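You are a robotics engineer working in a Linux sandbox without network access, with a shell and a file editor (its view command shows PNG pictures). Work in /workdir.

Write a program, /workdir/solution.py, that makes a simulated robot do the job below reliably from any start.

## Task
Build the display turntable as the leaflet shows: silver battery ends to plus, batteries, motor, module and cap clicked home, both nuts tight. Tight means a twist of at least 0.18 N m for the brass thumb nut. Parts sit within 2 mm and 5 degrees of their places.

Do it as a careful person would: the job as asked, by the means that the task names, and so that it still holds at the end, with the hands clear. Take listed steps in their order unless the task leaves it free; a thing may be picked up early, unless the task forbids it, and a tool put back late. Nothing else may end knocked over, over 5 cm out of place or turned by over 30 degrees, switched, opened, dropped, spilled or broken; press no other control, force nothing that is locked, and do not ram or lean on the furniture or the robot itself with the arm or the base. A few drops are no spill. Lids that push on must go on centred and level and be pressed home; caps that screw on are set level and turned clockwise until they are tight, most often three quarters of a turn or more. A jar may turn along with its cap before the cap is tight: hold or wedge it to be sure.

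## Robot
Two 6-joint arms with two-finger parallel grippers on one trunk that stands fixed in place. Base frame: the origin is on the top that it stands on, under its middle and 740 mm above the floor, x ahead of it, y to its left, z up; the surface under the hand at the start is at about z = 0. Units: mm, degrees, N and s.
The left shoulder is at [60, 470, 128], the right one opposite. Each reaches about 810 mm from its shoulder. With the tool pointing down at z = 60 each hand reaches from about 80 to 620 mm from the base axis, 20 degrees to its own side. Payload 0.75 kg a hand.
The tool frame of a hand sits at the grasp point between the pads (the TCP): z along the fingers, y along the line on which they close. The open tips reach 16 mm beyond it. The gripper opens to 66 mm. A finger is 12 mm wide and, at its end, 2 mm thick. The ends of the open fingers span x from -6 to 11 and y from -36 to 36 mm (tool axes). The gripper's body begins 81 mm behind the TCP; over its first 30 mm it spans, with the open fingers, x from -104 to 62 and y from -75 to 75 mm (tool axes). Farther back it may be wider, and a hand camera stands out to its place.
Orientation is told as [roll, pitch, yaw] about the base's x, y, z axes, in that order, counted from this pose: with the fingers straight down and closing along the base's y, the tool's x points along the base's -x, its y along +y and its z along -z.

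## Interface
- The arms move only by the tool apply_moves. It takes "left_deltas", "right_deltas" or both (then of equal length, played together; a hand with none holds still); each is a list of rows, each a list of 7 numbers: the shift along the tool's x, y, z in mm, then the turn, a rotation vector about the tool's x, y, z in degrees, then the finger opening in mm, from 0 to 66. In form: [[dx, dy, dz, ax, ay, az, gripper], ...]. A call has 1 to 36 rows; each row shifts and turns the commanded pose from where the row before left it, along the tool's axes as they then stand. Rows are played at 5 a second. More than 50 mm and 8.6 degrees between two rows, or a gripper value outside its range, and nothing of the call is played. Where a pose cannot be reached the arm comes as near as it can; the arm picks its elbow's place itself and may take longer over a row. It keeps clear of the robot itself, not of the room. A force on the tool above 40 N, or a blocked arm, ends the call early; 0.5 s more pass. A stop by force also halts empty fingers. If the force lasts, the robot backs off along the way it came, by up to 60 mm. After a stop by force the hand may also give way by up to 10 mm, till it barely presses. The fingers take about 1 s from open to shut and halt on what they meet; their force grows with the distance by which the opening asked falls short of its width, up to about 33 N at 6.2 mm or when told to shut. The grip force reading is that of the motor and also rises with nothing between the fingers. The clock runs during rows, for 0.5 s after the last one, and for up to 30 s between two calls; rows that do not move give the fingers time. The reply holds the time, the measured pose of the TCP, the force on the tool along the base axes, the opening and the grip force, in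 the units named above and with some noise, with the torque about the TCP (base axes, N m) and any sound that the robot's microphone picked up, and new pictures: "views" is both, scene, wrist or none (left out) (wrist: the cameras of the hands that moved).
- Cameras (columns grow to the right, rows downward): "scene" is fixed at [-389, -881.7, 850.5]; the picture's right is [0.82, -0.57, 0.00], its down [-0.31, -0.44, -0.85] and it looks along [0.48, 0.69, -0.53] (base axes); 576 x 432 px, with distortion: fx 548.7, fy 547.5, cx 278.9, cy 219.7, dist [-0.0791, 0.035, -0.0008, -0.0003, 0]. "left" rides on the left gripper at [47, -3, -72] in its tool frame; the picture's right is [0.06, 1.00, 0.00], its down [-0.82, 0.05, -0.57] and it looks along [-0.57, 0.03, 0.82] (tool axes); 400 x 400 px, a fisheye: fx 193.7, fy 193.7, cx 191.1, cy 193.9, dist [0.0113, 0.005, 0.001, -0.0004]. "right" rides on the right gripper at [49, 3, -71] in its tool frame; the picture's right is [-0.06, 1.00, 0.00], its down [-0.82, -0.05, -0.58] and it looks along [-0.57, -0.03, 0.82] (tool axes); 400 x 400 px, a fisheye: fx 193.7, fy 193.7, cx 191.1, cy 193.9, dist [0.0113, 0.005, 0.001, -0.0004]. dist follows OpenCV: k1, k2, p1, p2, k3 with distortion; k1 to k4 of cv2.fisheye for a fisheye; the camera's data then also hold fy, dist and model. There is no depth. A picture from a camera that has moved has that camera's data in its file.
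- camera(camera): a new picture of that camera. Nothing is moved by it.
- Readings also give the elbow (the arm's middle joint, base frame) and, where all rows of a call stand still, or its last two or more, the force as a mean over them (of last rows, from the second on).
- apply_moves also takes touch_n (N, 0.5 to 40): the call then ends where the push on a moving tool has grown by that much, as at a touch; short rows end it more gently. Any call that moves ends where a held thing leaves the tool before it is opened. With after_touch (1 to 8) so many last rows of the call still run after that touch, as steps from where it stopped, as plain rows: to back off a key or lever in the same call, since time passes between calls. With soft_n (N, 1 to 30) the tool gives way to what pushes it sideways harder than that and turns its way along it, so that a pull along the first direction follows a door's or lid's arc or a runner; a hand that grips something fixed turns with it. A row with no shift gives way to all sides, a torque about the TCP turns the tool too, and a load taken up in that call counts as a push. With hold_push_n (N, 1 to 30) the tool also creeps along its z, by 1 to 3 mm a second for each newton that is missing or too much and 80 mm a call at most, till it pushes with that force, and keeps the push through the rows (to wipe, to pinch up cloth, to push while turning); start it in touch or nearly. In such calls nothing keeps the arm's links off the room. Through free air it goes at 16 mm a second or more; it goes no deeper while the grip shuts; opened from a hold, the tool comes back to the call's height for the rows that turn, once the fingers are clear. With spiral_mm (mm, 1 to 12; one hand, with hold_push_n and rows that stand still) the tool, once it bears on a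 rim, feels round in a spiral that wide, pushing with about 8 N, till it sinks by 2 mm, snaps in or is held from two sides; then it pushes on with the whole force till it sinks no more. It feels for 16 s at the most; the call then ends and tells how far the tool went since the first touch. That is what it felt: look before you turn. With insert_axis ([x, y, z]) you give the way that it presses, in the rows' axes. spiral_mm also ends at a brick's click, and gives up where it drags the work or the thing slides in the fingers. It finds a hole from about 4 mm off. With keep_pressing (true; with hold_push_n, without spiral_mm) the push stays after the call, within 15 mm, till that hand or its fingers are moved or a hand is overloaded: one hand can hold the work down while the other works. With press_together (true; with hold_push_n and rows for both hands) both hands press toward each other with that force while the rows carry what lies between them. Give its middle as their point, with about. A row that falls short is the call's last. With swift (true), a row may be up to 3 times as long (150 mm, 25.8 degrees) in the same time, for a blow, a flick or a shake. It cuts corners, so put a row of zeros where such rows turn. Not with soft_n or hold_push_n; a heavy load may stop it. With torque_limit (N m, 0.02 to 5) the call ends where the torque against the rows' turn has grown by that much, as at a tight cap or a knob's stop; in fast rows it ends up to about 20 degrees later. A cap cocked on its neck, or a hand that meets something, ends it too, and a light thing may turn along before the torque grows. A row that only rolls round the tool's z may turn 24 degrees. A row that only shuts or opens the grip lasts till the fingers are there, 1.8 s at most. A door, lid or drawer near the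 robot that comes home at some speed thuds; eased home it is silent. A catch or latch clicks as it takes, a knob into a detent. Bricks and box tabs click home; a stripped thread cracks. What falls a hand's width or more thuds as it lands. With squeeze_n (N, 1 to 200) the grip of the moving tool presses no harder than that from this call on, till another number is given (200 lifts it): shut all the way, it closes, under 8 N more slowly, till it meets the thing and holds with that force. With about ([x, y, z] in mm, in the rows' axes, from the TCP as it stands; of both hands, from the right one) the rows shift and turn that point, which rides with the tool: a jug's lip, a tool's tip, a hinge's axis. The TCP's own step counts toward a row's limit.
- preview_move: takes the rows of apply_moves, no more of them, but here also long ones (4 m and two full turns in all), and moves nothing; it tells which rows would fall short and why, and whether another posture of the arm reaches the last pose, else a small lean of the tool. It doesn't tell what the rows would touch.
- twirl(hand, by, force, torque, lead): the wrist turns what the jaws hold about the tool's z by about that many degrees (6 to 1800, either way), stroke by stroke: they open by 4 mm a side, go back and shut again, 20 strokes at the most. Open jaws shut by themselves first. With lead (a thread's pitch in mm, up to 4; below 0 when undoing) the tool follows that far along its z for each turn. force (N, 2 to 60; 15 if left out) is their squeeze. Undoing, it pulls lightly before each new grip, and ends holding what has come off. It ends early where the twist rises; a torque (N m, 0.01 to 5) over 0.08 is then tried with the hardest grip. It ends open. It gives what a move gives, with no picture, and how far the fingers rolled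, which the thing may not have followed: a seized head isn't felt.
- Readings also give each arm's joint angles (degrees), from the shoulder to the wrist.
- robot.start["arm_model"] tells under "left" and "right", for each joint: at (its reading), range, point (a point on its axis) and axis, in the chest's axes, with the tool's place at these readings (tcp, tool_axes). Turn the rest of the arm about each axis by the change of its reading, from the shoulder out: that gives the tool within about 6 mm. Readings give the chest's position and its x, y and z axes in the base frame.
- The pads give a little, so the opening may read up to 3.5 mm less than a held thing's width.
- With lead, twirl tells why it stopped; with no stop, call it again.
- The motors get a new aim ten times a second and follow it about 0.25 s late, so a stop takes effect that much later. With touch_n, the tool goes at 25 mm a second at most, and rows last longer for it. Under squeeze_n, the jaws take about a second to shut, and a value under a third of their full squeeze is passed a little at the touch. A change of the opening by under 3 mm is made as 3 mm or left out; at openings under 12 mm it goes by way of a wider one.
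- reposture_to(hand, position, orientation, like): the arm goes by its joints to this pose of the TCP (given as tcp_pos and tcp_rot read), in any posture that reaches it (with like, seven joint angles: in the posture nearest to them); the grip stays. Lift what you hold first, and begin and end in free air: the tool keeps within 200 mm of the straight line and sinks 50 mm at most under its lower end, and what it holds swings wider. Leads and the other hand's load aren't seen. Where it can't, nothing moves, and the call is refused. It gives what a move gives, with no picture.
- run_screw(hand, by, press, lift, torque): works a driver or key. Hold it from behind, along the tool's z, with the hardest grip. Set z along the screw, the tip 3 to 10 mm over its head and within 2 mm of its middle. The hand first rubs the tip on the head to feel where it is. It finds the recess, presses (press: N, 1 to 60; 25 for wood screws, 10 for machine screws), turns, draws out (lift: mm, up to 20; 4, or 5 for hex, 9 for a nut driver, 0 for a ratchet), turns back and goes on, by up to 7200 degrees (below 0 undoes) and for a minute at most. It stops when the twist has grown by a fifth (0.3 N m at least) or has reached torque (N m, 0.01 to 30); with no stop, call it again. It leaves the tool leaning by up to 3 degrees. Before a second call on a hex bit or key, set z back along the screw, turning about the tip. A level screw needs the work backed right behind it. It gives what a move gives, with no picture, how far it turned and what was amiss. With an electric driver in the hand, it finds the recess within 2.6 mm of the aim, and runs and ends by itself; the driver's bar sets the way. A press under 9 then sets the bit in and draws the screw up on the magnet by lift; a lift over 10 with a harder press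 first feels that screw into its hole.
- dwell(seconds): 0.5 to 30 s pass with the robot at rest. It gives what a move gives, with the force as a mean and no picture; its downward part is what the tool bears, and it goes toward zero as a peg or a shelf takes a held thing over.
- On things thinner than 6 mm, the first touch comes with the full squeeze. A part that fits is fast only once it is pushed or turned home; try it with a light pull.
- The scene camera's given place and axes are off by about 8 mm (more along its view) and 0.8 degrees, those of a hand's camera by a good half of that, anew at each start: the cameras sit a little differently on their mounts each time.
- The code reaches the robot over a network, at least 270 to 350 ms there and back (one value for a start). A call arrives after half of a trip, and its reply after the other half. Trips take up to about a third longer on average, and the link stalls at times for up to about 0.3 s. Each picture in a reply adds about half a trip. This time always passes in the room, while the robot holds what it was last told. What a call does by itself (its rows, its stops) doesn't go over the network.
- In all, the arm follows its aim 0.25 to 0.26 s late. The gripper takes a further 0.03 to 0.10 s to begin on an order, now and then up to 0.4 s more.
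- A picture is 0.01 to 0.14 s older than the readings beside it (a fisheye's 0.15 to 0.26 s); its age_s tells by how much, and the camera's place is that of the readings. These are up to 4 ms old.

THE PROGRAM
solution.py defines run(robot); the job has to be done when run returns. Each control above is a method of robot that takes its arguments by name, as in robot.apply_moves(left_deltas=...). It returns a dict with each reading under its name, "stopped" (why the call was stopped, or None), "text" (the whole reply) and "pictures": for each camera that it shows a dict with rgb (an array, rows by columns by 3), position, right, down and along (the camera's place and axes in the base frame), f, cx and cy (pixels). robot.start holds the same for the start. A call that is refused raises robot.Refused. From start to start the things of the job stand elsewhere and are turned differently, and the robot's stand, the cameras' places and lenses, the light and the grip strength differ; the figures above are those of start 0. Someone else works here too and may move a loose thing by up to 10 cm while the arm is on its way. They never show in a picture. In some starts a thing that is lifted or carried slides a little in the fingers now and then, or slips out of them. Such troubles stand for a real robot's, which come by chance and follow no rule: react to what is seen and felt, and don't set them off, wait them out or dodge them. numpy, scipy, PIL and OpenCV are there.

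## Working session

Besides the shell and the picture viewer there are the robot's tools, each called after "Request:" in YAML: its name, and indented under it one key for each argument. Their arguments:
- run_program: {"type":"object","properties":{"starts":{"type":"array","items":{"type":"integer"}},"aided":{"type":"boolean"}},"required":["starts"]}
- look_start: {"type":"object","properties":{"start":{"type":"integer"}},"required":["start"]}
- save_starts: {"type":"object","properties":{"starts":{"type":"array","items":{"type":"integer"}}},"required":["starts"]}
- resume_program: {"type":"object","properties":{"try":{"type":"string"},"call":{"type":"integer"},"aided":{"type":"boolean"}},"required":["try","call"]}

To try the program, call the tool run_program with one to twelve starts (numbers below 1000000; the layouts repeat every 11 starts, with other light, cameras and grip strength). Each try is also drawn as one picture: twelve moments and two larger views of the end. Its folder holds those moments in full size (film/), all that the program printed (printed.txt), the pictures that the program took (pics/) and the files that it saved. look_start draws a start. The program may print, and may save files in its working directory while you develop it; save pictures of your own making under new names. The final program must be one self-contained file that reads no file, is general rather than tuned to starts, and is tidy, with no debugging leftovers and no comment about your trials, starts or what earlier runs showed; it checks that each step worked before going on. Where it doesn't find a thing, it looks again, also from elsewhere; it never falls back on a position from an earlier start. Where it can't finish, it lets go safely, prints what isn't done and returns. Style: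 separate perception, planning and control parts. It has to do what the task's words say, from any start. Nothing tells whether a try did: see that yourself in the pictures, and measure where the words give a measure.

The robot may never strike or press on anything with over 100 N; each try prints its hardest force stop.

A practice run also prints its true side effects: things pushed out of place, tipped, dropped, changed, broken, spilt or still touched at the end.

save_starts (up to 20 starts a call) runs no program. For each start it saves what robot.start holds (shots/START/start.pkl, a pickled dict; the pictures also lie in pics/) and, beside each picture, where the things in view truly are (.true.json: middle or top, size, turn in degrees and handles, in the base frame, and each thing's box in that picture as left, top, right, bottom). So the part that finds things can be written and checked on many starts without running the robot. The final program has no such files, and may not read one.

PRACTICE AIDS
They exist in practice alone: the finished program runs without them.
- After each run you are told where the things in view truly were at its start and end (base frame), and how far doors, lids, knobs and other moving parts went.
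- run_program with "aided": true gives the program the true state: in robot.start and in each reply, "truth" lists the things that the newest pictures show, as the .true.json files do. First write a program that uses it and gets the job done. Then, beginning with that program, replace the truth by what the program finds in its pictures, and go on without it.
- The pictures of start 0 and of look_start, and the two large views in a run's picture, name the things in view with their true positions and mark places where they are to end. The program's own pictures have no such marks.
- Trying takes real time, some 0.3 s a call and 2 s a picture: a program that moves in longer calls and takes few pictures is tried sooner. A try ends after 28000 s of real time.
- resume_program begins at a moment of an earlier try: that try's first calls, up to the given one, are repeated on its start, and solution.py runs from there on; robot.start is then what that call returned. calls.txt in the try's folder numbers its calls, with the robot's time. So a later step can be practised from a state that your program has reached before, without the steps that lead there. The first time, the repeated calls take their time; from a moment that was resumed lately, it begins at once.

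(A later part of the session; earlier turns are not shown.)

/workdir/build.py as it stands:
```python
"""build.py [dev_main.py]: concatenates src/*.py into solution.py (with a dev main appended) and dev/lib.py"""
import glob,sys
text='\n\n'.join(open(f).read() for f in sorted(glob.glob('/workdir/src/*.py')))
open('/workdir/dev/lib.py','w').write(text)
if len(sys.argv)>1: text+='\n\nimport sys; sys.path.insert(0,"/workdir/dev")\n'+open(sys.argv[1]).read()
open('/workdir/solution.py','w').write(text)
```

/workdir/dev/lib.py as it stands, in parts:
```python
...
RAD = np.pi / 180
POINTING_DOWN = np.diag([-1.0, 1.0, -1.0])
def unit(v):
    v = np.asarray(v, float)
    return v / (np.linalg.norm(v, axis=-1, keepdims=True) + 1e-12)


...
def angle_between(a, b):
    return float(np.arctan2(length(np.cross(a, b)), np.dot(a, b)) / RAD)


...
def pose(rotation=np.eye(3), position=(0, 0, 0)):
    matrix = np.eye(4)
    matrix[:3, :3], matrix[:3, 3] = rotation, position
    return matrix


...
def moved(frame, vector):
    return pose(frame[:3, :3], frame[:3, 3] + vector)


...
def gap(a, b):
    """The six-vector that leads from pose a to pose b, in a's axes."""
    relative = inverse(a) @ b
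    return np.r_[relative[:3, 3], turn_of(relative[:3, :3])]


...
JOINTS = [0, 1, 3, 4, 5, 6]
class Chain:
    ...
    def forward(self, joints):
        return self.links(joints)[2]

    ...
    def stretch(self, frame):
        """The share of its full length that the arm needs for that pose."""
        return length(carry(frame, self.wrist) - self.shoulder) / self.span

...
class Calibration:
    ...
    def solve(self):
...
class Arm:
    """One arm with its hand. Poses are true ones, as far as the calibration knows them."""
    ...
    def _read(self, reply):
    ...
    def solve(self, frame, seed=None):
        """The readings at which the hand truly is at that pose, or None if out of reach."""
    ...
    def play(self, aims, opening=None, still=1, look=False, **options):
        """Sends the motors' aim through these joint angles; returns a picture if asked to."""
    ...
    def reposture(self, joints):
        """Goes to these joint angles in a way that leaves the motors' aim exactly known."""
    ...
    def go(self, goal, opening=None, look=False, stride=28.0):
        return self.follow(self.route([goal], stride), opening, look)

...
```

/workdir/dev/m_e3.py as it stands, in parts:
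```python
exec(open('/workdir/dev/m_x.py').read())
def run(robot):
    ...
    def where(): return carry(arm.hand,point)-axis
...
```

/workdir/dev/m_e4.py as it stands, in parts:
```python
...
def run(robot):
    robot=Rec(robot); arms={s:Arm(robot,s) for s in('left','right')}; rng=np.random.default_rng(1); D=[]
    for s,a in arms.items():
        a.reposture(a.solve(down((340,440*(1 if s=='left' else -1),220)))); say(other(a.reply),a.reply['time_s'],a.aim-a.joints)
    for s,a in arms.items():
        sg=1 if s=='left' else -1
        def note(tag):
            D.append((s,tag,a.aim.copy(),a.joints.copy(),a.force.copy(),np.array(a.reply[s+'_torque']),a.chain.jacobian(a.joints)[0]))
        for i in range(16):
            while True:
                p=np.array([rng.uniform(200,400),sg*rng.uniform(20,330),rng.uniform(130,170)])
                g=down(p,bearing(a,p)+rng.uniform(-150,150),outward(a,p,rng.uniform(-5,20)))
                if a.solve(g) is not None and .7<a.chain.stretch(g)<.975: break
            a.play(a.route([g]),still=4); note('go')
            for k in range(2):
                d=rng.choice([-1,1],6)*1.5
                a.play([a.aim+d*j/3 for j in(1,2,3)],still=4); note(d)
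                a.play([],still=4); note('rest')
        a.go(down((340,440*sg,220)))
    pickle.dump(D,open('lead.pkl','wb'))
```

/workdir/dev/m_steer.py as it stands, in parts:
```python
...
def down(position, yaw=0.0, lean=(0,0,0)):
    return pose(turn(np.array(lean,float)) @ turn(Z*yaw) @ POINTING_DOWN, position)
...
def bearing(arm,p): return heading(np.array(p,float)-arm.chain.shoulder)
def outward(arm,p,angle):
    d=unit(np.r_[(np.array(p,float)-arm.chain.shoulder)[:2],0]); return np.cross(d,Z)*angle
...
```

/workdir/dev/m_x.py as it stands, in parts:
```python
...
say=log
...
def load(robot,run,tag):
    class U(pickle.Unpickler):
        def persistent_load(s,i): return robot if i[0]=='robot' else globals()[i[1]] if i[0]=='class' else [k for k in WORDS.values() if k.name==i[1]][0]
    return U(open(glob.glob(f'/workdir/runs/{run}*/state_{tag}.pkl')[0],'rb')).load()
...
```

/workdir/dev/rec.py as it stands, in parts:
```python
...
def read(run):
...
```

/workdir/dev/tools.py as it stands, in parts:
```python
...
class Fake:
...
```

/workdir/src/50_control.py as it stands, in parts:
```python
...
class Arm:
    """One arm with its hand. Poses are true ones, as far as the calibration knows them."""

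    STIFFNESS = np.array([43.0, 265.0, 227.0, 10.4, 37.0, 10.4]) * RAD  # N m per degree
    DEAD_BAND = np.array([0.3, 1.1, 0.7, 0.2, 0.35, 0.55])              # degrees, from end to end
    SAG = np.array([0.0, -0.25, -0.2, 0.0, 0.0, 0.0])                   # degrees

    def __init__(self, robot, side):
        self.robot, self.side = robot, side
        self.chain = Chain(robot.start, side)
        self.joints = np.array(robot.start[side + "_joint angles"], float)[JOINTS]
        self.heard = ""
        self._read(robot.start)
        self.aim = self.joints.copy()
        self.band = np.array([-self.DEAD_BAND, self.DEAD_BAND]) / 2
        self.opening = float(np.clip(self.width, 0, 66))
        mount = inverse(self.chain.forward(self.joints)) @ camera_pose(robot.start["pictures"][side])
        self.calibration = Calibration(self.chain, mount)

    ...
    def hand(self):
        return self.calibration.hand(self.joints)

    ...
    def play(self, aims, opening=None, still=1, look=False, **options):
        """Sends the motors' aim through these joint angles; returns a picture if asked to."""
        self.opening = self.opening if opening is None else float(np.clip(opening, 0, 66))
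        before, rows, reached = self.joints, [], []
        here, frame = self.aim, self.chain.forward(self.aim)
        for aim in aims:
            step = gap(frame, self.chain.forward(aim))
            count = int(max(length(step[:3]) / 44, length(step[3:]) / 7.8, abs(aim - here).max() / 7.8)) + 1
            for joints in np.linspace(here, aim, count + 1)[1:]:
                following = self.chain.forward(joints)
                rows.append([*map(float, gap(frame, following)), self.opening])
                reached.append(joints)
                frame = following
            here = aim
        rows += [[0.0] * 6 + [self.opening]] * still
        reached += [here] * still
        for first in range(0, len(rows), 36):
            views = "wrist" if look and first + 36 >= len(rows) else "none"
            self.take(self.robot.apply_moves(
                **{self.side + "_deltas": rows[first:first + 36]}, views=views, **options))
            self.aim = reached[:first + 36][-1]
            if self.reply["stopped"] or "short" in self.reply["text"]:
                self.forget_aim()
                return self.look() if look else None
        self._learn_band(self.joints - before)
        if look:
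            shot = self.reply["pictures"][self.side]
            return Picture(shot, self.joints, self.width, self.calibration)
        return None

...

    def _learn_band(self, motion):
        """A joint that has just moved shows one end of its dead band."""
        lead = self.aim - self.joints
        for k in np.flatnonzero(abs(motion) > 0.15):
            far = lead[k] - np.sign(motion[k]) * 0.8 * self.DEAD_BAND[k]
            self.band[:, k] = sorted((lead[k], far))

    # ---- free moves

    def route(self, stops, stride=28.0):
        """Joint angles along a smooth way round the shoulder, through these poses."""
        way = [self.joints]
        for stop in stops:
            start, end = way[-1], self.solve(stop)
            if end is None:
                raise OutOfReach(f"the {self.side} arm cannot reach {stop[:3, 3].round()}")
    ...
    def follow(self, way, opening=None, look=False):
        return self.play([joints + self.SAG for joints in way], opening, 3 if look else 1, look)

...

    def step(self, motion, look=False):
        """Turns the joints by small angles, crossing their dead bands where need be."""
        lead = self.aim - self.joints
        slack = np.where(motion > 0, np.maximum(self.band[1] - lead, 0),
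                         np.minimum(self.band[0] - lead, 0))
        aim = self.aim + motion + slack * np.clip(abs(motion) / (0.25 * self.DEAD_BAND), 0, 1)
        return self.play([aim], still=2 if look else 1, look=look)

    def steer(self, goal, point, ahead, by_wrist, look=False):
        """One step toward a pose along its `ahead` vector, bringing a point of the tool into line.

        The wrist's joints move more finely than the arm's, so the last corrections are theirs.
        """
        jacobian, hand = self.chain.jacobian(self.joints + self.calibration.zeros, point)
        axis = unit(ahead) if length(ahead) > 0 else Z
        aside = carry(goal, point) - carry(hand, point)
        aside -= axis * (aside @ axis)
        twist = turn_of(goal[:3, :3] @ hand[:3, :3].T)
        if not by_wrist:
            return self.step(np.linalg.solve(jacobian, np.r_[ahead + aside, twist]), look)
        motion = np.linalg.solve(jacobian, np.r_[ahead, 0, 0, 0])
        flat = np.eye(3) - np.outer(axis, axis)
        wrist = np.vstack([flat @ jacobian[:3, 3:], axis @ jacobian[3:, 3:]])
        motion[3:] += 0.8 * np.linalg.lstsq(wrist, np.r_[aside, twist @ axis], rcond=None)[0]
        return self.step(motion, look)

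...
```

```bash
cd /workdir; ls -d runs/*/ | tail -2; cat > dev/t27.py <<'E'
from tools import *
import glob,sys
for f in sorted(glob.glob(f'../runs/{sys.argv[1]}*/lead.pkl')):
  print(open(f.replace('lead.pkl','out.txt')).read())
  D=pickle.load(open(f,'rb'))
  for side in('left','right'):
    d=[x for x in D if x[0]==side]
    lead=np.array([x[2]-x[3] for x in d]);tau=np.array([x[6][:3].T@x[4]/RAD/1000+x[6][3:].T@x[5] for x in d])
    for j in range(6):
        A=np.c_[np.ones(len(d)),lead[:,j]];c=np.linalg.lstsq(A,tau[:,j],rcond=None)[0]
        up=[i for i,x in enumerate(d) if not isinstance(x[1],str) and x[1][j]>0];dn=[i for i,x in enumerate(d) if not isinstance(x[1],str) and x[1][j]<0]
        print(side,j,'K',round(-c[1]/RAD,1),'neutral',round(-c[0]/c[1],2),'res',np.std(A@c-tau[:,j]).round(3),'| up',lead[up,j].mean().round(2),lead[up,j].std().round(2),'dn',lead[dn,j].mean().round(2),lead[dn,j].std().round(2),'creep',np.mean([abs(lead[i+1,j]-lead[i,j]) for i in up+dn]).round(3))
E
cd dev; python3 t27.py 021
```

```text
runs/021_start12/
runs/021_start15/
[] 1.80 [-0.22 -1.17  0.05 -0.04 -0.08 -0.32]
[] 3.70 [-0.41 -1.17  0.01 -0.05 -0.14 -0.3 ]

left 0 K 45.2 neutral -0.07 res 0.112 | up 0.15 0.1 dn -0.3 0.11 creep 0.02
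left 1 K 21.7 neutral -0.86 res 0.825 | up -0.4 0.13 dn -1.6 0.17 creep 0.028
left 2 K 191.0 neutral -0.65 res 1.186 | up -0.18 0.26 dn -1.16 0.26 creep 0.047
left 3 K 12.2 neutral 0.01 res 0.114 | up 0.21 0.12 dn -0.07 0.13 creep 0.03
left 4 K -61.9 neutral 0.26 res 1.283 | up 0.17 0.25 dn -0.02 0.16 creep 0.046
left 5 K 13.9 neutral -0.05 res 0.044 | up 0.28 0.14 dn -0.39 0.14 creep 0.035
right 0 K 36.9 neutral -0.04 res 0.095 | up 0.3 0.07 dn -0.37 0.09 creep 0.023
right 1 K 53.6 neutral -0.49 res 0.744 | up -0.37 0.13 dn -1.65 0.2 creep 0.041
right 2 K 178.9 neutral -0.54 res 1.019 | up -0.21 0.11 dn -0.96 0.23 creep 0.057
right 3 K 15.6 neutral -0.02 res 0.129 | up 0.18 0.17 dn -0.13 0.14 creep 0.036
right 4 K 24.4 neutral 0.38 res 1.029 | up 0.05 0.19 dn 0.04 0.18 creep 0.053
right 5 K 12.7 neutral -0.04 res 0.049 | up 0.14 0.14 dn -0.25 0.12 creep 0.041
[] 1.80 [-0.21 -0.89 -0.08 -0.    0.06 -0.41]
[] 3.50 [-0.17 -1.16  0.09 -0.04 -0.24 -0.06]

left 0 K 34.7 neutral -0.08 res 0.093 | up 0.19 0.12 dn -0.3 0.08 creep 0.015
left 1 K 19.1 neutral -0.95 res 0.828 | up -0.56 0.15 dn -1.71 0.21 creep 0.036
left 2 K 221.6 neutral -0.3 res 1.256 | up 0.11 0.19 dn -0.69 0.3 creep 0.055
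left 3 K 7.6 neutral -0.15 res 0.114 | up 0.12 0.08 dn -0.23 0.12 creep 0.02
left 4 K 33.3 neutral -0.59 res 1.352 | up -0.07 0.21 dn -0.25 0.2 creep 0.049
left 5 K 11.6 neutral -0.06 res 0.049 | up 0.31 0.19 dn -0.41 0.16 creep 0.041
right 0 K 36.0 neutral -0.0 res 0.109 | up 0.33 0.09 dn -0.28 0.13 creep 0.026
right 1 K 55.8 neutral -0.65 res 0.828 | up -0.57 0.08 dn -1.85 0.17 creep 0.031
right 2 K 157.0 neutral -0.15 res 1.132 | up 0.23 0.2 dn -0.7 0.3 creep 0.067
right 3 K 20.5 neutral -0.06 res 0.133 | up 0.12 0.14 dn -0.12 0.13 creep 0.038
right 4 K 14.4 neutral 0.38 res 1.079 | up -0.15 0.3 dn -0.28 0.2 creep 0.052
right 5 K 10.0 neutral 0.07 res 0.051 | up 0.38 0.21 dn -0.26 0.21 creep 0.045
```

```bash
cd /workdir
cat > dev/m_e4.py <<'E'
exec(open('/workdir/dev/m_x.py').read())
def run(robot):
    robot=Rec(robot); arms={s:Arm(robot,s) for s in('left','right')}; rng=np.random.default_rng(1); D=[]
    for s,a in arms.items(): a.reposture(a.solve(down((340,440*(1 if s=='left' else -1),220))))
    a=arms['left']; p=np.array([330,40,125.]); a.go(down(p,bearing(a,p),outward(a,p,5)))
    mid=np.array([0,-1.05,-.45,0,0,0]); half=np.array([.28,.6,.45,.15,.2,.3])
    for j in range(6):
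        a.play([a.joints+mid],still=2); q0=a.joints.copy(); a0=a.aim.copy(); rows=[]
        st=half[j]/3 if j!=4 else 0.07
        for k in [*range(1,11),*range(9,-11,-1),*range(-9,1)]:
            a.play([a0+np.eye(6)[j]*k*st],still=1); rows.append([a.aim[j]-a.joints[j],*(a.joints-q0)])
        rows=np.array(rows); say('joint',j,'step',st); say(' q   ',' '.join(f'{100*v:4.0f}' for v in rows[:,1+j])); say(' lead',' '.join(f'{100*v:4.0f}' for v in rows[:,0])); say(' others',np.ptp(rows[:,1:],axis=0))
E
python3 build.py dev/m_e4.py
```

```text
(no output)
```

Request:
run_program:
  starts: [15,12]
  aided: true

```text
start 15: the program ran to its end; ended at 312 s after 249 calls; force stops 0; side effects: none; picture: runs/022_start15/film.png
truly, at the start (base frame, mm): white gear middle [349.0, -186.0, 17.0], turned -80.0 degrees; yellow gear middle [168.0, -155.0, 17.0], turned -155.0 degrees; blue gear middle [226.0, -228.0, 17.0], turned -72.0 degrees; red drive gear middle [317.0, -301.0, 39.0], turned 100.0 degrees; clear top plate middle [373.0, 335.0, 18.0], turned -90.0 degrees; steel ball middle [267.0, 452.0, 17.0], turned -16.0 degrees; steel ball middle [163.0, 95.0, 17.0], turned 37.0 degrees; steel ball middle [239.0, 294.0, 17.0], turned -116.0 degrees; black platter middle [451.0, -330.0, 19.0], turned 169.0 degrees; green battery middle [164.0, 203.0, 17.0], turned 8.0 degrees; green battery middle [134.0, 153.0, 7.0], turned -92.0 degrees; brass thumb nut middle [242.0, 185.0, 17.0], turned -114.0 degrees; brass thumb nut middle [187.0, -8.0, 17.0], turned -135.0 degrees; round motor middle [188.0, 346.0, 22.0], turned 131.0 degrees; speed module middle [212.0, 467.0, 16.0], turned 78.0 degrees; silver centre cap middle [450.0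, -198.0, 17.0], turned -35.0 degrees
truly, at the end (base frame, mm): white gear middle [349.0, -186.0, 17.0], turned -80.0 degrees; yellow gear middle [168.0, -155.0, 17.0], turned -155.0 degrees; blue gear middle [226.0, -228.0, 17.0], turned -72.0 degrees; red drive gear middle [317.0, -301.0, 39.0], turned 100.0 degrees; clear top plate middle [373.0, 335.0, 18.0], turned -90.0 degrees; steel ball middle [267.0, 452.0, 17.0], turned -16.0 degrees; steel ball middle [163.0, 95.0, 17.0], turned 37.0 degrees; steel ball middle [239.0, 294.0, 17.0], turned -116.0 degrees; black platter middle [451.0, -330.0, 19.0], turned 169.0 degrees; green battery middle [164.0, 203.0, 17.0], turned 8.0 degrees; green battery middle [134.0, 153.0, 7.0], turned -92.0 degrees; brass thumb nut middle [242.0, 185.0, 17.0], turned -114.0 degrees; brass thumb nut middle [187.0, -8.0, 17.0], turned -135.0 degrees; round motor middle [188.0, 346.0, 22.0], turned 131.0 degrees; speed module middle [212.0, 467.0, 16.0], turned 78.0 degrees; silver centre cap middle [450.0, -198.0, 17.0], turned -35.0 degrees

start 12: the program ran to its end; ended at 313 s after 249 calls; force stops 0; side effects: none; picture: runs/022_start12/film.png
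truly, at the start (base frame, mm): white gear middle [517.0, -288.0, 16.0], turned 86.0 degrees; yellow gear middle [225.0, -63.0, 17.0], turned 19.0 degrees; blue gear middle [228.0, -137.0, 17.0], turned -9.0 degrees; red drive gear middle [382.0, -257.0, 39.0], turned -45.0 degrees; clear top plate middle [423.0, 385.0, 18.0], turned -90.0 degrees; steel ball middle [202.0, 93.0, 7.0], turned 99.0 degrees; steel ball middle [246.0, 240.0, 17.0], turned -90.0 degrees; steel ball middle [238.0, 303.0, 17.0], turned 110.0 degrees; black platter middle [418.0, -115.0, 19.0], turned -90.0 degrees; green battery middle [308.0, 249.0, 17.0], turned 150.0 degrees; green battery middle [203.0, 197.0, 7.0], turned -88.0 degrees; brass thumb nut middle [257.0, 140.0, 17.0], turned -126.0 degrees; brass thumb nut middle [288.0, -100.0, 17.0], turned 127.0 degrees; round motor middle [247.0, 410.0, 22.0], turned -13.0 degrees; speed module middle [241.0, 18.0, 19.0], turned 39.0 degrees; silver centre cap middle [319.0, -154.0, 17.0], turned 151.0 degrees
truly, at the end (base frame, mm): white gear middle [517.0, -288.0, 16.0], turned 86.0 degrees; yellow gear middle [225.0, -63.0, 17.0], turned 19.0 degrees; blue gear middle [228.0, -137.0, 17.0], turned -9.0 degrees; red drive gear middle [382.0, -257.0, 39.0], turned -45.0 degrees; clear top plate middle [423.0, 385.0, 18.0], turned -90.0 degrees; steel ball middle [202.0, 93.0, 7.0], turned 99.0 degrees; steel ball middle [246.0, 240.0, 17.0], turned -90.0 degrees; steel ball middle [238.0, 303.0, 17.0], turned 110.0 degrees; black platter middle [418.0, -115.0, 19.0], turned -90.0 degrees; green battery middle [308.0, 249.0, 17.0], turned 150.0 degrees; green battery middle [203.0, 197.0, 7.0], turned -88.0 degrees; brass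 thumb nut middle [257.0, 140.0, 17.0], turned -126.0 degrees; brass thumb nut middle [288.0, -100.0, 17.0], turned 127.0 degrees; round motor middle [247.0, 410.0, 22.0], turned -13.0 degrees; speed module middle [241.0, 18.0, 19.0], turned 39.0 degrees; silver centre cap middle [319.0, -154.0, 17.0], turned 151.0 degrees
```

```bash
cd /workdir; cat runs/022*/out.txt
```

```text
joint 0 step 0.09
 q       1    2    2   16   20   44   45   51   52   59   60   60   60   60   59   58   46   47   43   41   31    0   -0  -11  -12  -26  -35  -46  -54  -61  -63  -64  -64  -64  -63  -62  -60  -38  -37  -30
 lead    8   16   25   21   26   11   20   23   31   34   23   14    5   -5  -13  -21  -19  -29  -34  -42  -41  -20  -28  -27  -35  -31  -31  -29  -31  -33  -22  -11   -2    7   16   24   31   19   27   29
 others [1.25 0.17 0.3  0.11 0.29 0.19]
joint 1 step 0.20
 q      -4   -2   11    6   22   29   82   87  130  138  140  137  141  145  146  135  138  133   94   92   79   43   35   38   -1  -26  -31  -43  -83 -111 -116 -116 -117 -120 -124 -125 -125  -75  -76  -36
 lead  -82  -65  -58  -33  -29  -15  -48  -33  -56  -45  -67  -84 -107 -131 -152 -161 -185 -199 -181 -198 -206 -190 -201 -224 -206 -201 -215 -224 -203 -195 -170 -150 -129 -106  -83  -61  -42  -71  -50  -70
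 others [0.1  2.71 0.62 0.41 0.94 0.15]
joint 2 step 0.15
 q       5    5   22   23   42   48   75   96  118  135  142  146  140  126  115  104  100   82   45   35   30  -11  -15  -27  -17  -53  -83  -83  -94 -119 -122 -129 -112 -105  -99  -92  -69  -57  -33  -18
 lead  -24  -10  -11    2   -1    7   -4  -10  -18  -19  -41  -61  -69  -70  -74  -79  -89  -86  -64  -69  -79  -53  -64  -67  -92  -71  -56  -71  -75  -65  -48  -25  -27  -20  -10   -3  -11   -7  -17  -17
 others [0.09 0.15 2.76 0.32 0.75 0.13]
joint 3 step 0.05
 q       0    0    0   -0   -0   30   30   30   30   30   30   30   40   41   41   41   41   40   40  -10  -10  -10  -10  -10  -10  -10  -10  -10  -10  -10  -10  -10  -10  -10  -10  -10  -10  -10  -10  -10
 lead    5   10   15   20   25   -0    5   10   15   20   15   10   -6  -11  -16  -21  -26  -31  -36   10    5    0   -5  -10  -15  -20  -25  -30  -35  -40  -35  -30  -25  -20  -15  -10   -5   -0    5   10
 others [0.07 0.19 0.57 0.51 0.71 0.08]
joint 4 step 0.07
 q      -2   -4    1    3   50   53   56   59   59   59   35   31   43   43   44   44   54   57    2  -21  -11  -12    1  -12  -11   -7  -86  -87  -88  -77  -74  -72  -73  -73  -75  -75   11   14    6    5
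 lead    9   18   20   25  -15  -11   -7   -3    4   11   28   25    6   -1   -9  -16  -33  -43    5   21    4   -2  -22  -16  -24  -35   37   31   25    7   11   16   24   31   40   47  -32  -28  -13   -5
 others [0.09 0.16 0.49 0.22 1.47 0.15]
joint 5 step 0.10
 q       0   -1    2   33   32   33   33   34   63   63   63   64   64   65   64   63   64   53   43   42   43   42   21   16    6  -15  -15  -26  -49  -59  -59  -59  -60  -59  -61  -61  -61  -31  -31  -31
 lead    9   20   27    7   17   27   36   46   26   36   26   16    6   -5  -15  -24  -34  -34  -33  -42  -53  -63  -52  -57  -57  -46  -55  -55  -42  -42  -31  -22  -11   -2   10   20   30   10   20   30
 others [0.07 0.15 0.33 0.11 0.36 1.26]
joint 0 step 0.09
 q       0    1    4   13   23   44   49   61   63   74   74   74   75   74   69   69   67   52   35   34   30    8    6  -13  -18  -27  -31  -38  -45  -54  -55  -55  -55  -56  -56  -55  -54  -46  -39  -17
 lead   10   19   24   25   25   13   17   14   22   20   10    1   -9  -17  -22  -31  -39  -33  -25  -34  -39  -26  -33  -23  -28  -29  -34  -36  -38  -39  -29  -19   -9    1   10   18   27   28   31   18
 others [1.31 0.13 0.49 0.11 0.78 0.11]
joint 1 step 0.20
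 q      -4  -10   29   25   39   52   72   89  118  153  152  155  154  154  154  153  144  125  124   79   71   39   32   -5  -17  -36  -91  -92  -97 -132 -138 -136 -137 -148 -147 -140 -102  -96  -73  -51
 lead  -83  -58  -76  -53  -47  -40  -40  -37  -46  -61  -80 -103 -122 -142 -161 -181 -192 -192 -211 -187 -199 -186 -200 -183 -190 -192 -157 -175 -190 -175 -149 -132 -111  -80  -60  -48  -66  -52  -55  -56
 others [0.07 3.03 0.32 0.21 0.98 0.08]
joint 2 step 0.15
 q      23   30   38   69   61   73  109  115  133  140  134  139  135  134  128  116  114  107  113   46   47   14    4   -5   -9  -59  -53  -78  -71  -79 -101  -99 -100  -99  -93  -79  -60  -50  -40  -11
 lead  -48  -40  -33  -49  -26  -23  -44  -35  -38  -31  -39  -59  -70  -84  -93  -96 -109 -117 -138  -86 -102  -84  -89  -96 -107  -72  -92  -82 -104 -112  -75  -61  -45  -31  -22  -21  -25  -20  -15  -29
 others [0.08 0.2  2.41 0.21 0.78 0.15]
joint 3 step 0.05
 q       0   -0    0    0   -0   40   40   40   40   40   40   40   40   40   40   40   40   41    0    0    0    0    0    0    0    0    0    0    0  -50  -50  -50  -50  -50  -50  -50  -50  -10  -10  -10
 lead    5   10   15   20   25  -10   -5   -0    5   10    5   -0   -5  -10  -15  -20  -25  -30    5   -0   -5  -10  -15  -20  -25  -30  -35  -40  -45    0    5   10   15   20   25   30   35    0    5   10
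 others [0.06 0.15 0.26 0.91 0.66 0.06]
joint 4 step 0.07
 q       2   13   13   47   48   48   47   47   61   60   59   58   57   57   57   60   70   30   17   18   19   20   20   21  -13  -13  -15  -27  -27  -27  -24  -22  -25  -26  -34  -37  -39  -39   14   17
 lead   19   15   22   -5    1    8   16   23   16   24   19   12    6   -1   -8  -17  -35   -2    5   -4  -11  -20  -27  -35   -8  -15  -20  -15  -22  -29  -25  -20  -10   -2   13   23   32   39   -7   -3
 others [0.06 0.14 0.24 0.11 1.09 0.15]
joint 5 step 0.10
 q      -1   -1   10    9   31   32   32   63   64   64   64   65   66   65   65   65   46   45   45   44   33   23    3    3   -7   -8  -22  -22  -45  -45  -45  -44  -43  -44  -43  -43  -43  -44  -23  -23
 lead   11   21   20   31   19   28   38   17   26   36   26   15    4   -5  -15  -25  -16  -25  -35  -44  -43  -43  -33  -43  -43  -52  -48  -58  -45  -55  -45  -36  -27  -16   -7    3   13   24   13   23
 others [0.07 0.14 0.32 0.09 0.62 1.11]
```

```bash
cd /workdir/dev; cat > t28.py <<'E'
from tools import *
for run in('022_start12','022_start15'):
    L=[e['reply'] for e in rec.read(run) if e['reply']]
    a=Arm(Fake(L[0]),'left');C=[];F=[];P=[];E=[]
    for r in L[4:]:
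        a._read(r);c=np.array(r['left_joint angles'])[JOINTS];C.append(c);F.append(a.joints);P.append(r['left_tcp_pos']+r['left_tcp_rot'])
        E.append(gap(a.chain.forward(c),pose(Rotation.from_euler('xyz',r['left_tcp_rot'],degrees=True).as_matrix()@POINTING_DOWN,r['left_tcp_pos'])))
    C,F,P,E=map(np.array,(C,F,P,E));print('fine-coarse',(F-C).mean(0),(F-C).std(0),'E',E.mean(0),E.std(0),a.chain.stretch(a.hand))
    for j in(1,3):
        s=slice(41*j+1,41*j+41)
        for k in(1,2,4): print(j,'coarse',k,' '.join(f'{10*v:.0f}' for v in C[s,k]-C[s,k][0]))
    s=slice(124,164);print(' '.join(f'{v:.1f}' for v in P[s,2]))
E
python3 t28.py
```

```text
fine-coarse [ 0.03  0.02 -0.04 -0.    0.02  0.04] [0.03 0.04 0.06 0.05 0.05 0.04] E [-0.1  -0.29 -0.02 -0.    0.   -0.  ] [0.18 0.28 0.31 0.04 0.05 0.05] 0.8657112402542179
1 coarse 1 0 0 1 1 3 3 9 9 12 14 14 14 14 14 14 14 14 14 10 9 8 4 4 4 0 -2 -3 -4 -8 -11 -12 -12 -12 -12 -12 -12 -12 -8 -8 -3
1 coarse 2 0 0 0 0 0 3 3 3 3 3 3 2 2 2 1 0 0 -1 -1 -1 -1 -1 -1 -1 -1 -1 -1 -1 -2 -2 -2 -1 -1 -1 0 0 0 0 0 0
1 coarse 4 0 0 -1 -4 -3 -6 -1 -2 0 0 0 0 0 0 0 0 -1 4 -2 0 2 -1 -1 4 1 1 2 3 1 1 -1 1 -1 -3 -2 0 -1 1 -1 3
3 coarse 1 0 0 0 0 0 0 0 0 0 0 0 0 0 0 0 0 0 0 0 0 0 0 0 0 0 0 0 0 -1 -1 -1 -1 -1 -1 -1 -1 -1 -1 -1 -1
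3 coarse 2 0 0 0 0 0 0 0 0 -1 -1 -1 -1 -1 -1 -1 -1 -1 -1 -1 0 1 1 1 1 1 1 1 2 2 2 2 2 2 2 2 2 2 2 2 3
3 coarse 4 0 0 0 0 0 2 2 2 2 2 2 2 3 3 3 3 2 2 2 -3 -3 -3 -3 -3 -3 -3 -3 -3 -3 -3 -3 -3 -3 -3 -3 -3 -3 -3 -3 -3
122.4 122.5 122.5 122.6 122.6 122.7 122.8 122.9 122.9 123.0 123.1 123.1 123.2 123.2 123.2 123.2 123.2 123.2 123.1 122.1 121.9 121.9 121.8 121.8 121.8 121.9 121.8 121.9 121.8 121.8 121.9 121.9 121.9 121.9 121.9 121.9 121.8 121.8 121.8 121.7
fine-coarse [ 0.01 -0.01  0.02 -0.01 -0.01  0.03] [0.03 0.05 0.07 0.03 0.06 0.04] E [ 0.02 -0.08 -0.02 -0.01 -0.01 -0.02] [0.22 0.24 0.32 0.03 0.06 0.05] 0.8691272638664396
1 coarse 1 0 0 3 3 5 6 8 10 13 16 16 16 16 16 16 16 15 13 13 9 8 4 3 0 -1 -2 -8 -8 -9 -12 -13 -13 -13 -14 -14 -13 -9 -9 -6 -4
1 coarse 2 0 0 0 0 0 0 1 1 1 1 1 1 1 1 0 0 0 0 0 0 0 0 0 -1 -1 -1 -1 0 0 0 0 0 0 0 1 1 1 1 1 0
1 coarse 4 0 0 6 1 1 1 2 -1 0 3 0 2 4 3 7 5 5 3 6 2 4 4 5 5 4 6 2 4 7 2 1 3 1 -2 1 1 5 2 4 3
3 coarse 1 0 0 0 0 0 0 0 0 0 0 0 0 0 0 -1 -1 -1 -1 -1 -1 -1 -1 -1 -1 -1 -1 -1 -1 -1 -1 -1 -1 -1 -1 -1 -1 -1 -1 -1 -1
3 coarse 2 0 0 0 0 1 1 1 1 0 0 0 0 0 1 1 1 1 1 1 2 2 2 2 2 2 2 2 2 2 2 2 2 1 1 1 1 1 1 1 1
3 coarse 4 0 0 0 0 0 1 1 2 2 2 2 2 2 1 0 0 0 0 -3 -2 -2 -2 -2 -2 -2 -2 -2 -2 -2 2 2 2 3 3 3 3 3 0 1 1
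125.5 125.5 125.4 125.4 125.4 125.8 125.8 125.8 125.8 125.9 125.9 125.9 125.9 125.9 125.8 125.7 125.6 125.6 125.6 125.5 125.5 125.5 125.5 125.5 125.5 125.4 125.5 125.5 125.6 125.3 125.4 125.4 125.5 125.6 125.7 125.7 125.8 126.0 126.0 126.1
```

```bash
cd /workdir; python3 - <<'E'
p='/workdir/src/50_control.py'; s=open(p).read()
s=s.replace('''    DEAD_BAND = np.array([0.3, 1.1, 0.7, 0.2, 0.35, 0.55])              # degrees, from end to end
    SAG = np.array([0.0, -0.25, -0.2, 0.0, 0.0, 0.0])                   # degrees
''','''    SAG = np.array([0.0, -1.1, -0.45, 0.0, 0.0, 0.0])                   # degrees
    FRICTION = np.array([0.27, 0.62, 0.4, 0.0, 0.0, 0.3])               # degrees
    VARIANT = 0
''')
s=s.replace("        self.band = np.array([-self.DEAD_BAND, self.DEAD_BAND]) / 2\n        self.opening","        self.sag = self.SAG.copy()\n        self.opening")
s=s.replace("        self.band = np.array([-self.DEAD_BAND, self.DEAD_BAND]) / 2\n","")
a=s.index('    def _learn_band'); b=s.index('    # ---- free moves')
s=s[:a]+'''    def _learn_sag(self, motion):
        """A joint that has just moved freely trails its aim by its friction and its sag."""
        for k in (1, 2):
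            if abs(motion[k]) > 0.15:
                seen = self.aim[k] - self.joints[k] - np.sign(motion[k]) * self.FRICTION[k]
                self.sag[k] += 0.5 * (seen - self.sag[k])

'''+s[b:]
s=s.replace("        self._learn_band(self.joints - before)\n","").replace("before, rows, reached = self.joints, [], []","rows, reached = [], []")
s=s.replace("joints + self.SAG for","joints + self.sag for")
a=s.index('    def step(self'); b=s.index('    def steer(')
s=s[:a]+'''    def step(self, motion, look=False):
        """Turns the joints by small angles, against their friction."""
        before = self.joints
        wanted = before + motion + self.sag + np.sign(motion) * self.FRICTION
        aim = np.where((abs(motion) < 0.05) & (self.FRICTION > 0), self.aim, wanted)
        stuck = (self.FRICTION == 0) & (abs(motion) > 0.1) & (abs(motion) < 0.5)
        kick = aim + stuck * (0.6 * np.sign(motion) - motion)
        aims = [aim] if self.VARIANT == 0 else [kick, aim] if self.VARIANT == 1 else [kick, kick, aim, aim]
        picture = self.play(aims, still=2 if look else 1, look=look)
        self._learn_sag(self.joints - before)
        return picture

'''+s[b:]
s=s.replace("motion[3:] += 0.8 * np","motion[3:] += np")
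open(p,'w').write(s)
E
cat > dev/m_e4.py <<'E'
exec(open('/workdir/dev/m_x.py').read())
def run(robot):
    robot=Rec(robot); arms={s:Arm(robot,s) for s in('left','right')}; rng=np.random.default_rng(1)
    for s,a in arms.items(): a.reposture(a.solve(down((340,440*(1 if s=='left' else -1),220))))
    for s,a in arms.items():
        sg=1 if s=='left' else -1; R={0:[],1:[],2:[]}
        for i in range(27):
            a.VARIANT=i%3
            while True:
                p=np.array([rng.uniform(220,400),sg*rng.uniform(20,250),rng.uniform(105,115)])
                g=down(p,bearing(a,p)+rng.uniform(-60,60),outward(a,p,rng.uniform(0,10)))
                if a.solve(moved(g,Z*30)) is not None and .75<a.chain.stretch(g)<.96: break
            a.go(moved(g,Z*30)); a.go(moved(g,Z*18)); out=unit((p-a.chain.shoulder)*(1,1,0))
            for k,h in enumerate((12,8,5,3,1.5,0)):
                left=(a.hand[:3,3]-p)[2]; a.steer(g,(0,0,0),-Z*max(left-h,.3),k>=2); e=a.hand[:3,3]-p
                if k>=3: R[i%3].append([e@out,e@np.cross(Z,out),e[2]-h,angle_between(a.hand[:3,2],g[:3,2])])
        for v in R: r=np.array(R[v]); say(s,v,'mean',r.mean(0),'rms',np.sqrt((r**2).mean(0)),'max',abs(r).max(0),a.sag)
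        a.go(down((340,440*sg,220)))
E
python3 build.py dev/m_e4.py
```

```text
(no output)
```

Request:
run_program:
  starts: [15,12]
  aided: true

```text
start 15: the program ran to its end; ended at 738 s after 436 calls; force stops 0; side effects: none; picture: runs/023_start15/film.png
truly, at the start (base frame, mm): white gear middle [349.0, -186.0, 17.0], turned -80.0 degrees; yellow gear middle [168.0, -155.0, 17.0], turned -155.0 degrees; blue gear middle [226.0, -228.0, 17.0], turned -72.0 degrees; red drive gear middle [317.0, -301.0, 39.0], turned 100.0 degrees; clear top plate middle [373.0, 335.0, 18.0], turned -90.0 degrees; steel ball middle [267.0, 452.0, 17.0], turned -16.0 degrees; steel ball middle [163.0, 95.0, 17.0], turned 37.0 degrees; steel ball middle [239.0, 294.0, 17.0], turned -116.0 degrees; black platter middle [451.0, -330.0, 19.0], turned 169.0 degrees; green battery middle [164.0, 203.0, 17.0], turned 8.0 degrees; green battery middle [134.0, 153.0, 7.0], turned -92.0 degrees; brass thumb nut middle [242.0, 185.0, 17.0], turned -114.0 degrees; brass thumb nut middle [187.0, -8.0, 17.0], turned -135.0 degrees; round motor middle [188.0, 346.0, 22.0], turned 131.0 degrees; speed module middle [212.0, 467.0, 16.0], turned 78.0 degrees; silver centre cap middle [450.0, -198.0, 17.0], turned -35.0 degrees
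truly, at the end (base frame, mm): white gear middle [349.0, -186.0, 17.0], turned -80.0 degrees; yellow gear middle [168.0, -155.0, 17.0], turned -155.0 degrees; blue gear middle [226.0, -228.0, 17.0], turned -72.0 degrees; red drive gear middle [317.0, -301.0, 39.0], turned 100.0 degrees; clear top plate middle [373.0, 335.0, 18.0], turned -90.0 degrees; steel ball middle [267.0, 452.0, 17.0], turned -16.0 degrees; steel ball middle [163.0, 95.0, 17.0], turned 37.0 degrees; steel ball middle [239.0, 294.0, 17.0], turned -116.0 degrees; black platter middle [451.0, -330.0, 19.0], turned 169.0 degrees; green battery middle [164.0, 203.0, 17.0], turned 8.0 degrees; green battery middle [134.0, 153.0, 7.0], turned -92.0 degrees; brass thumb nut middle [242.0, 185.0, 17.0], turned -114.0 degrees; brass thumb nut middle [187.0, -8.0, 17.0], turned -135.0 degrees; round motor middle [188.0, 346.0, 22.0], turned 131.0 degrees; speed module middle [212.0, 467.0, 16.0], turned 78.0 degrees; silver centre cap middle [450.0, -198.0, 17.0], turned -35.0 degrees

start 12: the program ran to its end; ended at 742 s after 436 calls; force stops 0; side effects: none; picture: runs/023_start12/film.png
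truly, at the start (base frame, mm): white gear middle [517.0, -288.0, 16.0], turned 86.0 degrees; yellow gear middle [225.0, -63.0, 17.0], turned 19.0 degrees; blue gear middle [228.0, -137.0, 17.0], turned -9.0 degrees; red drive gear middle [382.0, -257.0, 39.0], turned -45.0 degrees; clear top plate middle [423.0, 385.0, 18.0], turned -90.0 degrees; steel ball middle [202.0, 93.0, 7.0], turned 99.0 degrees; steel ball middle [246.0, 240.0, 17.0], turned -90.0 degrees; steel ball middle [238.0, 303.0, 17.0], turned 110.0 degrees; black platter middle [418.0, -115.0, 19.0], turned -90.0 degrees; green battery middle [308.0, 249.0, 17.0], turned 150.0 degrees; green battery middle [203.0, 197.0, 7.0], turned -88.0 degrees; brass thumb nut middle [257.0, 140.0, 17.0], turned -126.0 degrees; brass thumb nut middle [288.0, -100.0, 17.0], turned 127.0 degrees; round motor middle [247.0, 410.0, 22.0], turned -13.0 degrees; speed module middle [241.0, 18.0, 19.0], turned 39.0 degrees; silver centre cap middle [319.0, -154.0, 17.0], turned 151.0 degrees
truly, at the end (base frame, mm): white gear middle [517.0, -288.0, 16.0], turned 86.0 degrees; yellow gear middle [225.0, -63.0, 17.0], turned 19.0 degrees; blue gear middle [228.0, -137.0, 17.0], turned -9.0 degrees; red drive gear middle [382.0, -257.0, 39.0], turned -45.0 degrees; clear top plate middle [423.0, 385.0, 18.0], turned -90.0 degrees; steel ball middle [202.0, 93.0, 7.0], turned 99.0 degrees; steel ball middle [246.0, 240.0, 17.0], turned -90.0 degrees; steel ball middle [238.0, 303.0, 17.0], turned 110.0 degrees; black platter middle [418.0, -115.0, 19.0], turned -90.0 degrees; green battery middle [308.0, 249.0, 17.0], turned 150.0 degrees; green battery middle [203.0, 197.0, 7.0], turned -88.0 degrees; brass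 thumb nut middle [257.0, 140.0, 17.0], turned -126.0 degrees; brass thumb nut middle [288.0, -100.0, 17.0], turned 127.0 degrees; round motor middle [247.0, 410.0, 22.0], turned -13.0 degrees; speed module middle [241.0, 18.0, 19.0], turned 39.0 degrees; silver centre cap middle [319.0, -154.0, 17.0], turned 151.0 degrees
```

```bash
cd /workdir; cat runs/023*/out.txt
```

```text
left 0 mean [-0.38 -0.05  0.73  0.3 ] rms [0.76 0.42 1.29 0.35] max [1.98 0.83 2.25 0.75] [ 0.   -1.22 -0.67  0.    0.    0.  ]
left 1 mean [-0.33 -0.02 -0.01  0.3 ] rms [0.77 0.35 0.89 0.34] max [1.74 1.06 1.79 0.63] [ 0.   -1.22 -0.67  0.    0.    0.  ]
left 2 mean [-0.15  0.07  0.36  0.31] rms [0.84 0.43 0.86 0.35] max [1.83 0.99 1.53 0.68] [ 0.   -1.22 -0.67  0.    0.    0.  ]
right 0 mean [-0.14 -0.08  0.75  0.37] rms [0.86 0.36 1.36 0.42] max [2.08 0.82 2.95 0.7 ] [ 0.   -0.94 -1.01  0.    0.    0.  ]
right 1 mean [-0.05 -0.09  0.45  0.34] rms [0.79 0.37 1.12 0.37] max [1.76 0.75 2.38 0.66] [ 0.   -0.94 -1.01  0.    0.    0.  ]
right 2 mean [-0.11 -0.2   0.4   0.34] rms [0.71 0.44 0.9  0.39] max [1.62 1.74 1.74 0.86] [ 0.   -0.94 -1.01  0.    0.    0.  ]
left 0 mean [0.58 0.24 0.93 0.42] rms [1.01 0.48 1.32 0.5 ] max [2.29 1.33 3.07 1.22] [ 0.   -1.18 -0.97  0.    0.    0.  ]
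left 1 mean [ 1.01  0.06 -0.08  0.38] rms [1.13 0.3  1.   0.43] max [2.18 0.77 2.89 0.78] [ 0.   -1.18 -0.97  0.    0.    0.  ]
left 2 mean [ 0.86 -0.04  0.22  0.43] rms [1.18 0.38 0.86 0.48] max [2.34 0.87 1.64 0.83] [ 0.   -1.18 -0.97  0.    0.    0.  ]
right 0 mean [ 0.11 -0.11  1.11  0.36] rms [0.65 0.51 1.41 0.39] max [1.22 1.03 2.45 0.64] [ 0.   -1.13 -0.68  0.    0.    0.  ]
right 1 mean [ 0.1  -0.12  0.31  0.41] rms [0.77 0.37 1.04 0.49] max [1.85 0.91 2.3  1.12] [ 0.   -1.13 -0.68  0.    0.    0.  ]
right 2 mean [ 0.03 -0.07  0.39  0.41] rms [0.65 0.44 1.1  0.46] max [1.57 1.   2.25 0.94] [ 0.   -1.13 -0.68  0.    0.    0.  ]
```

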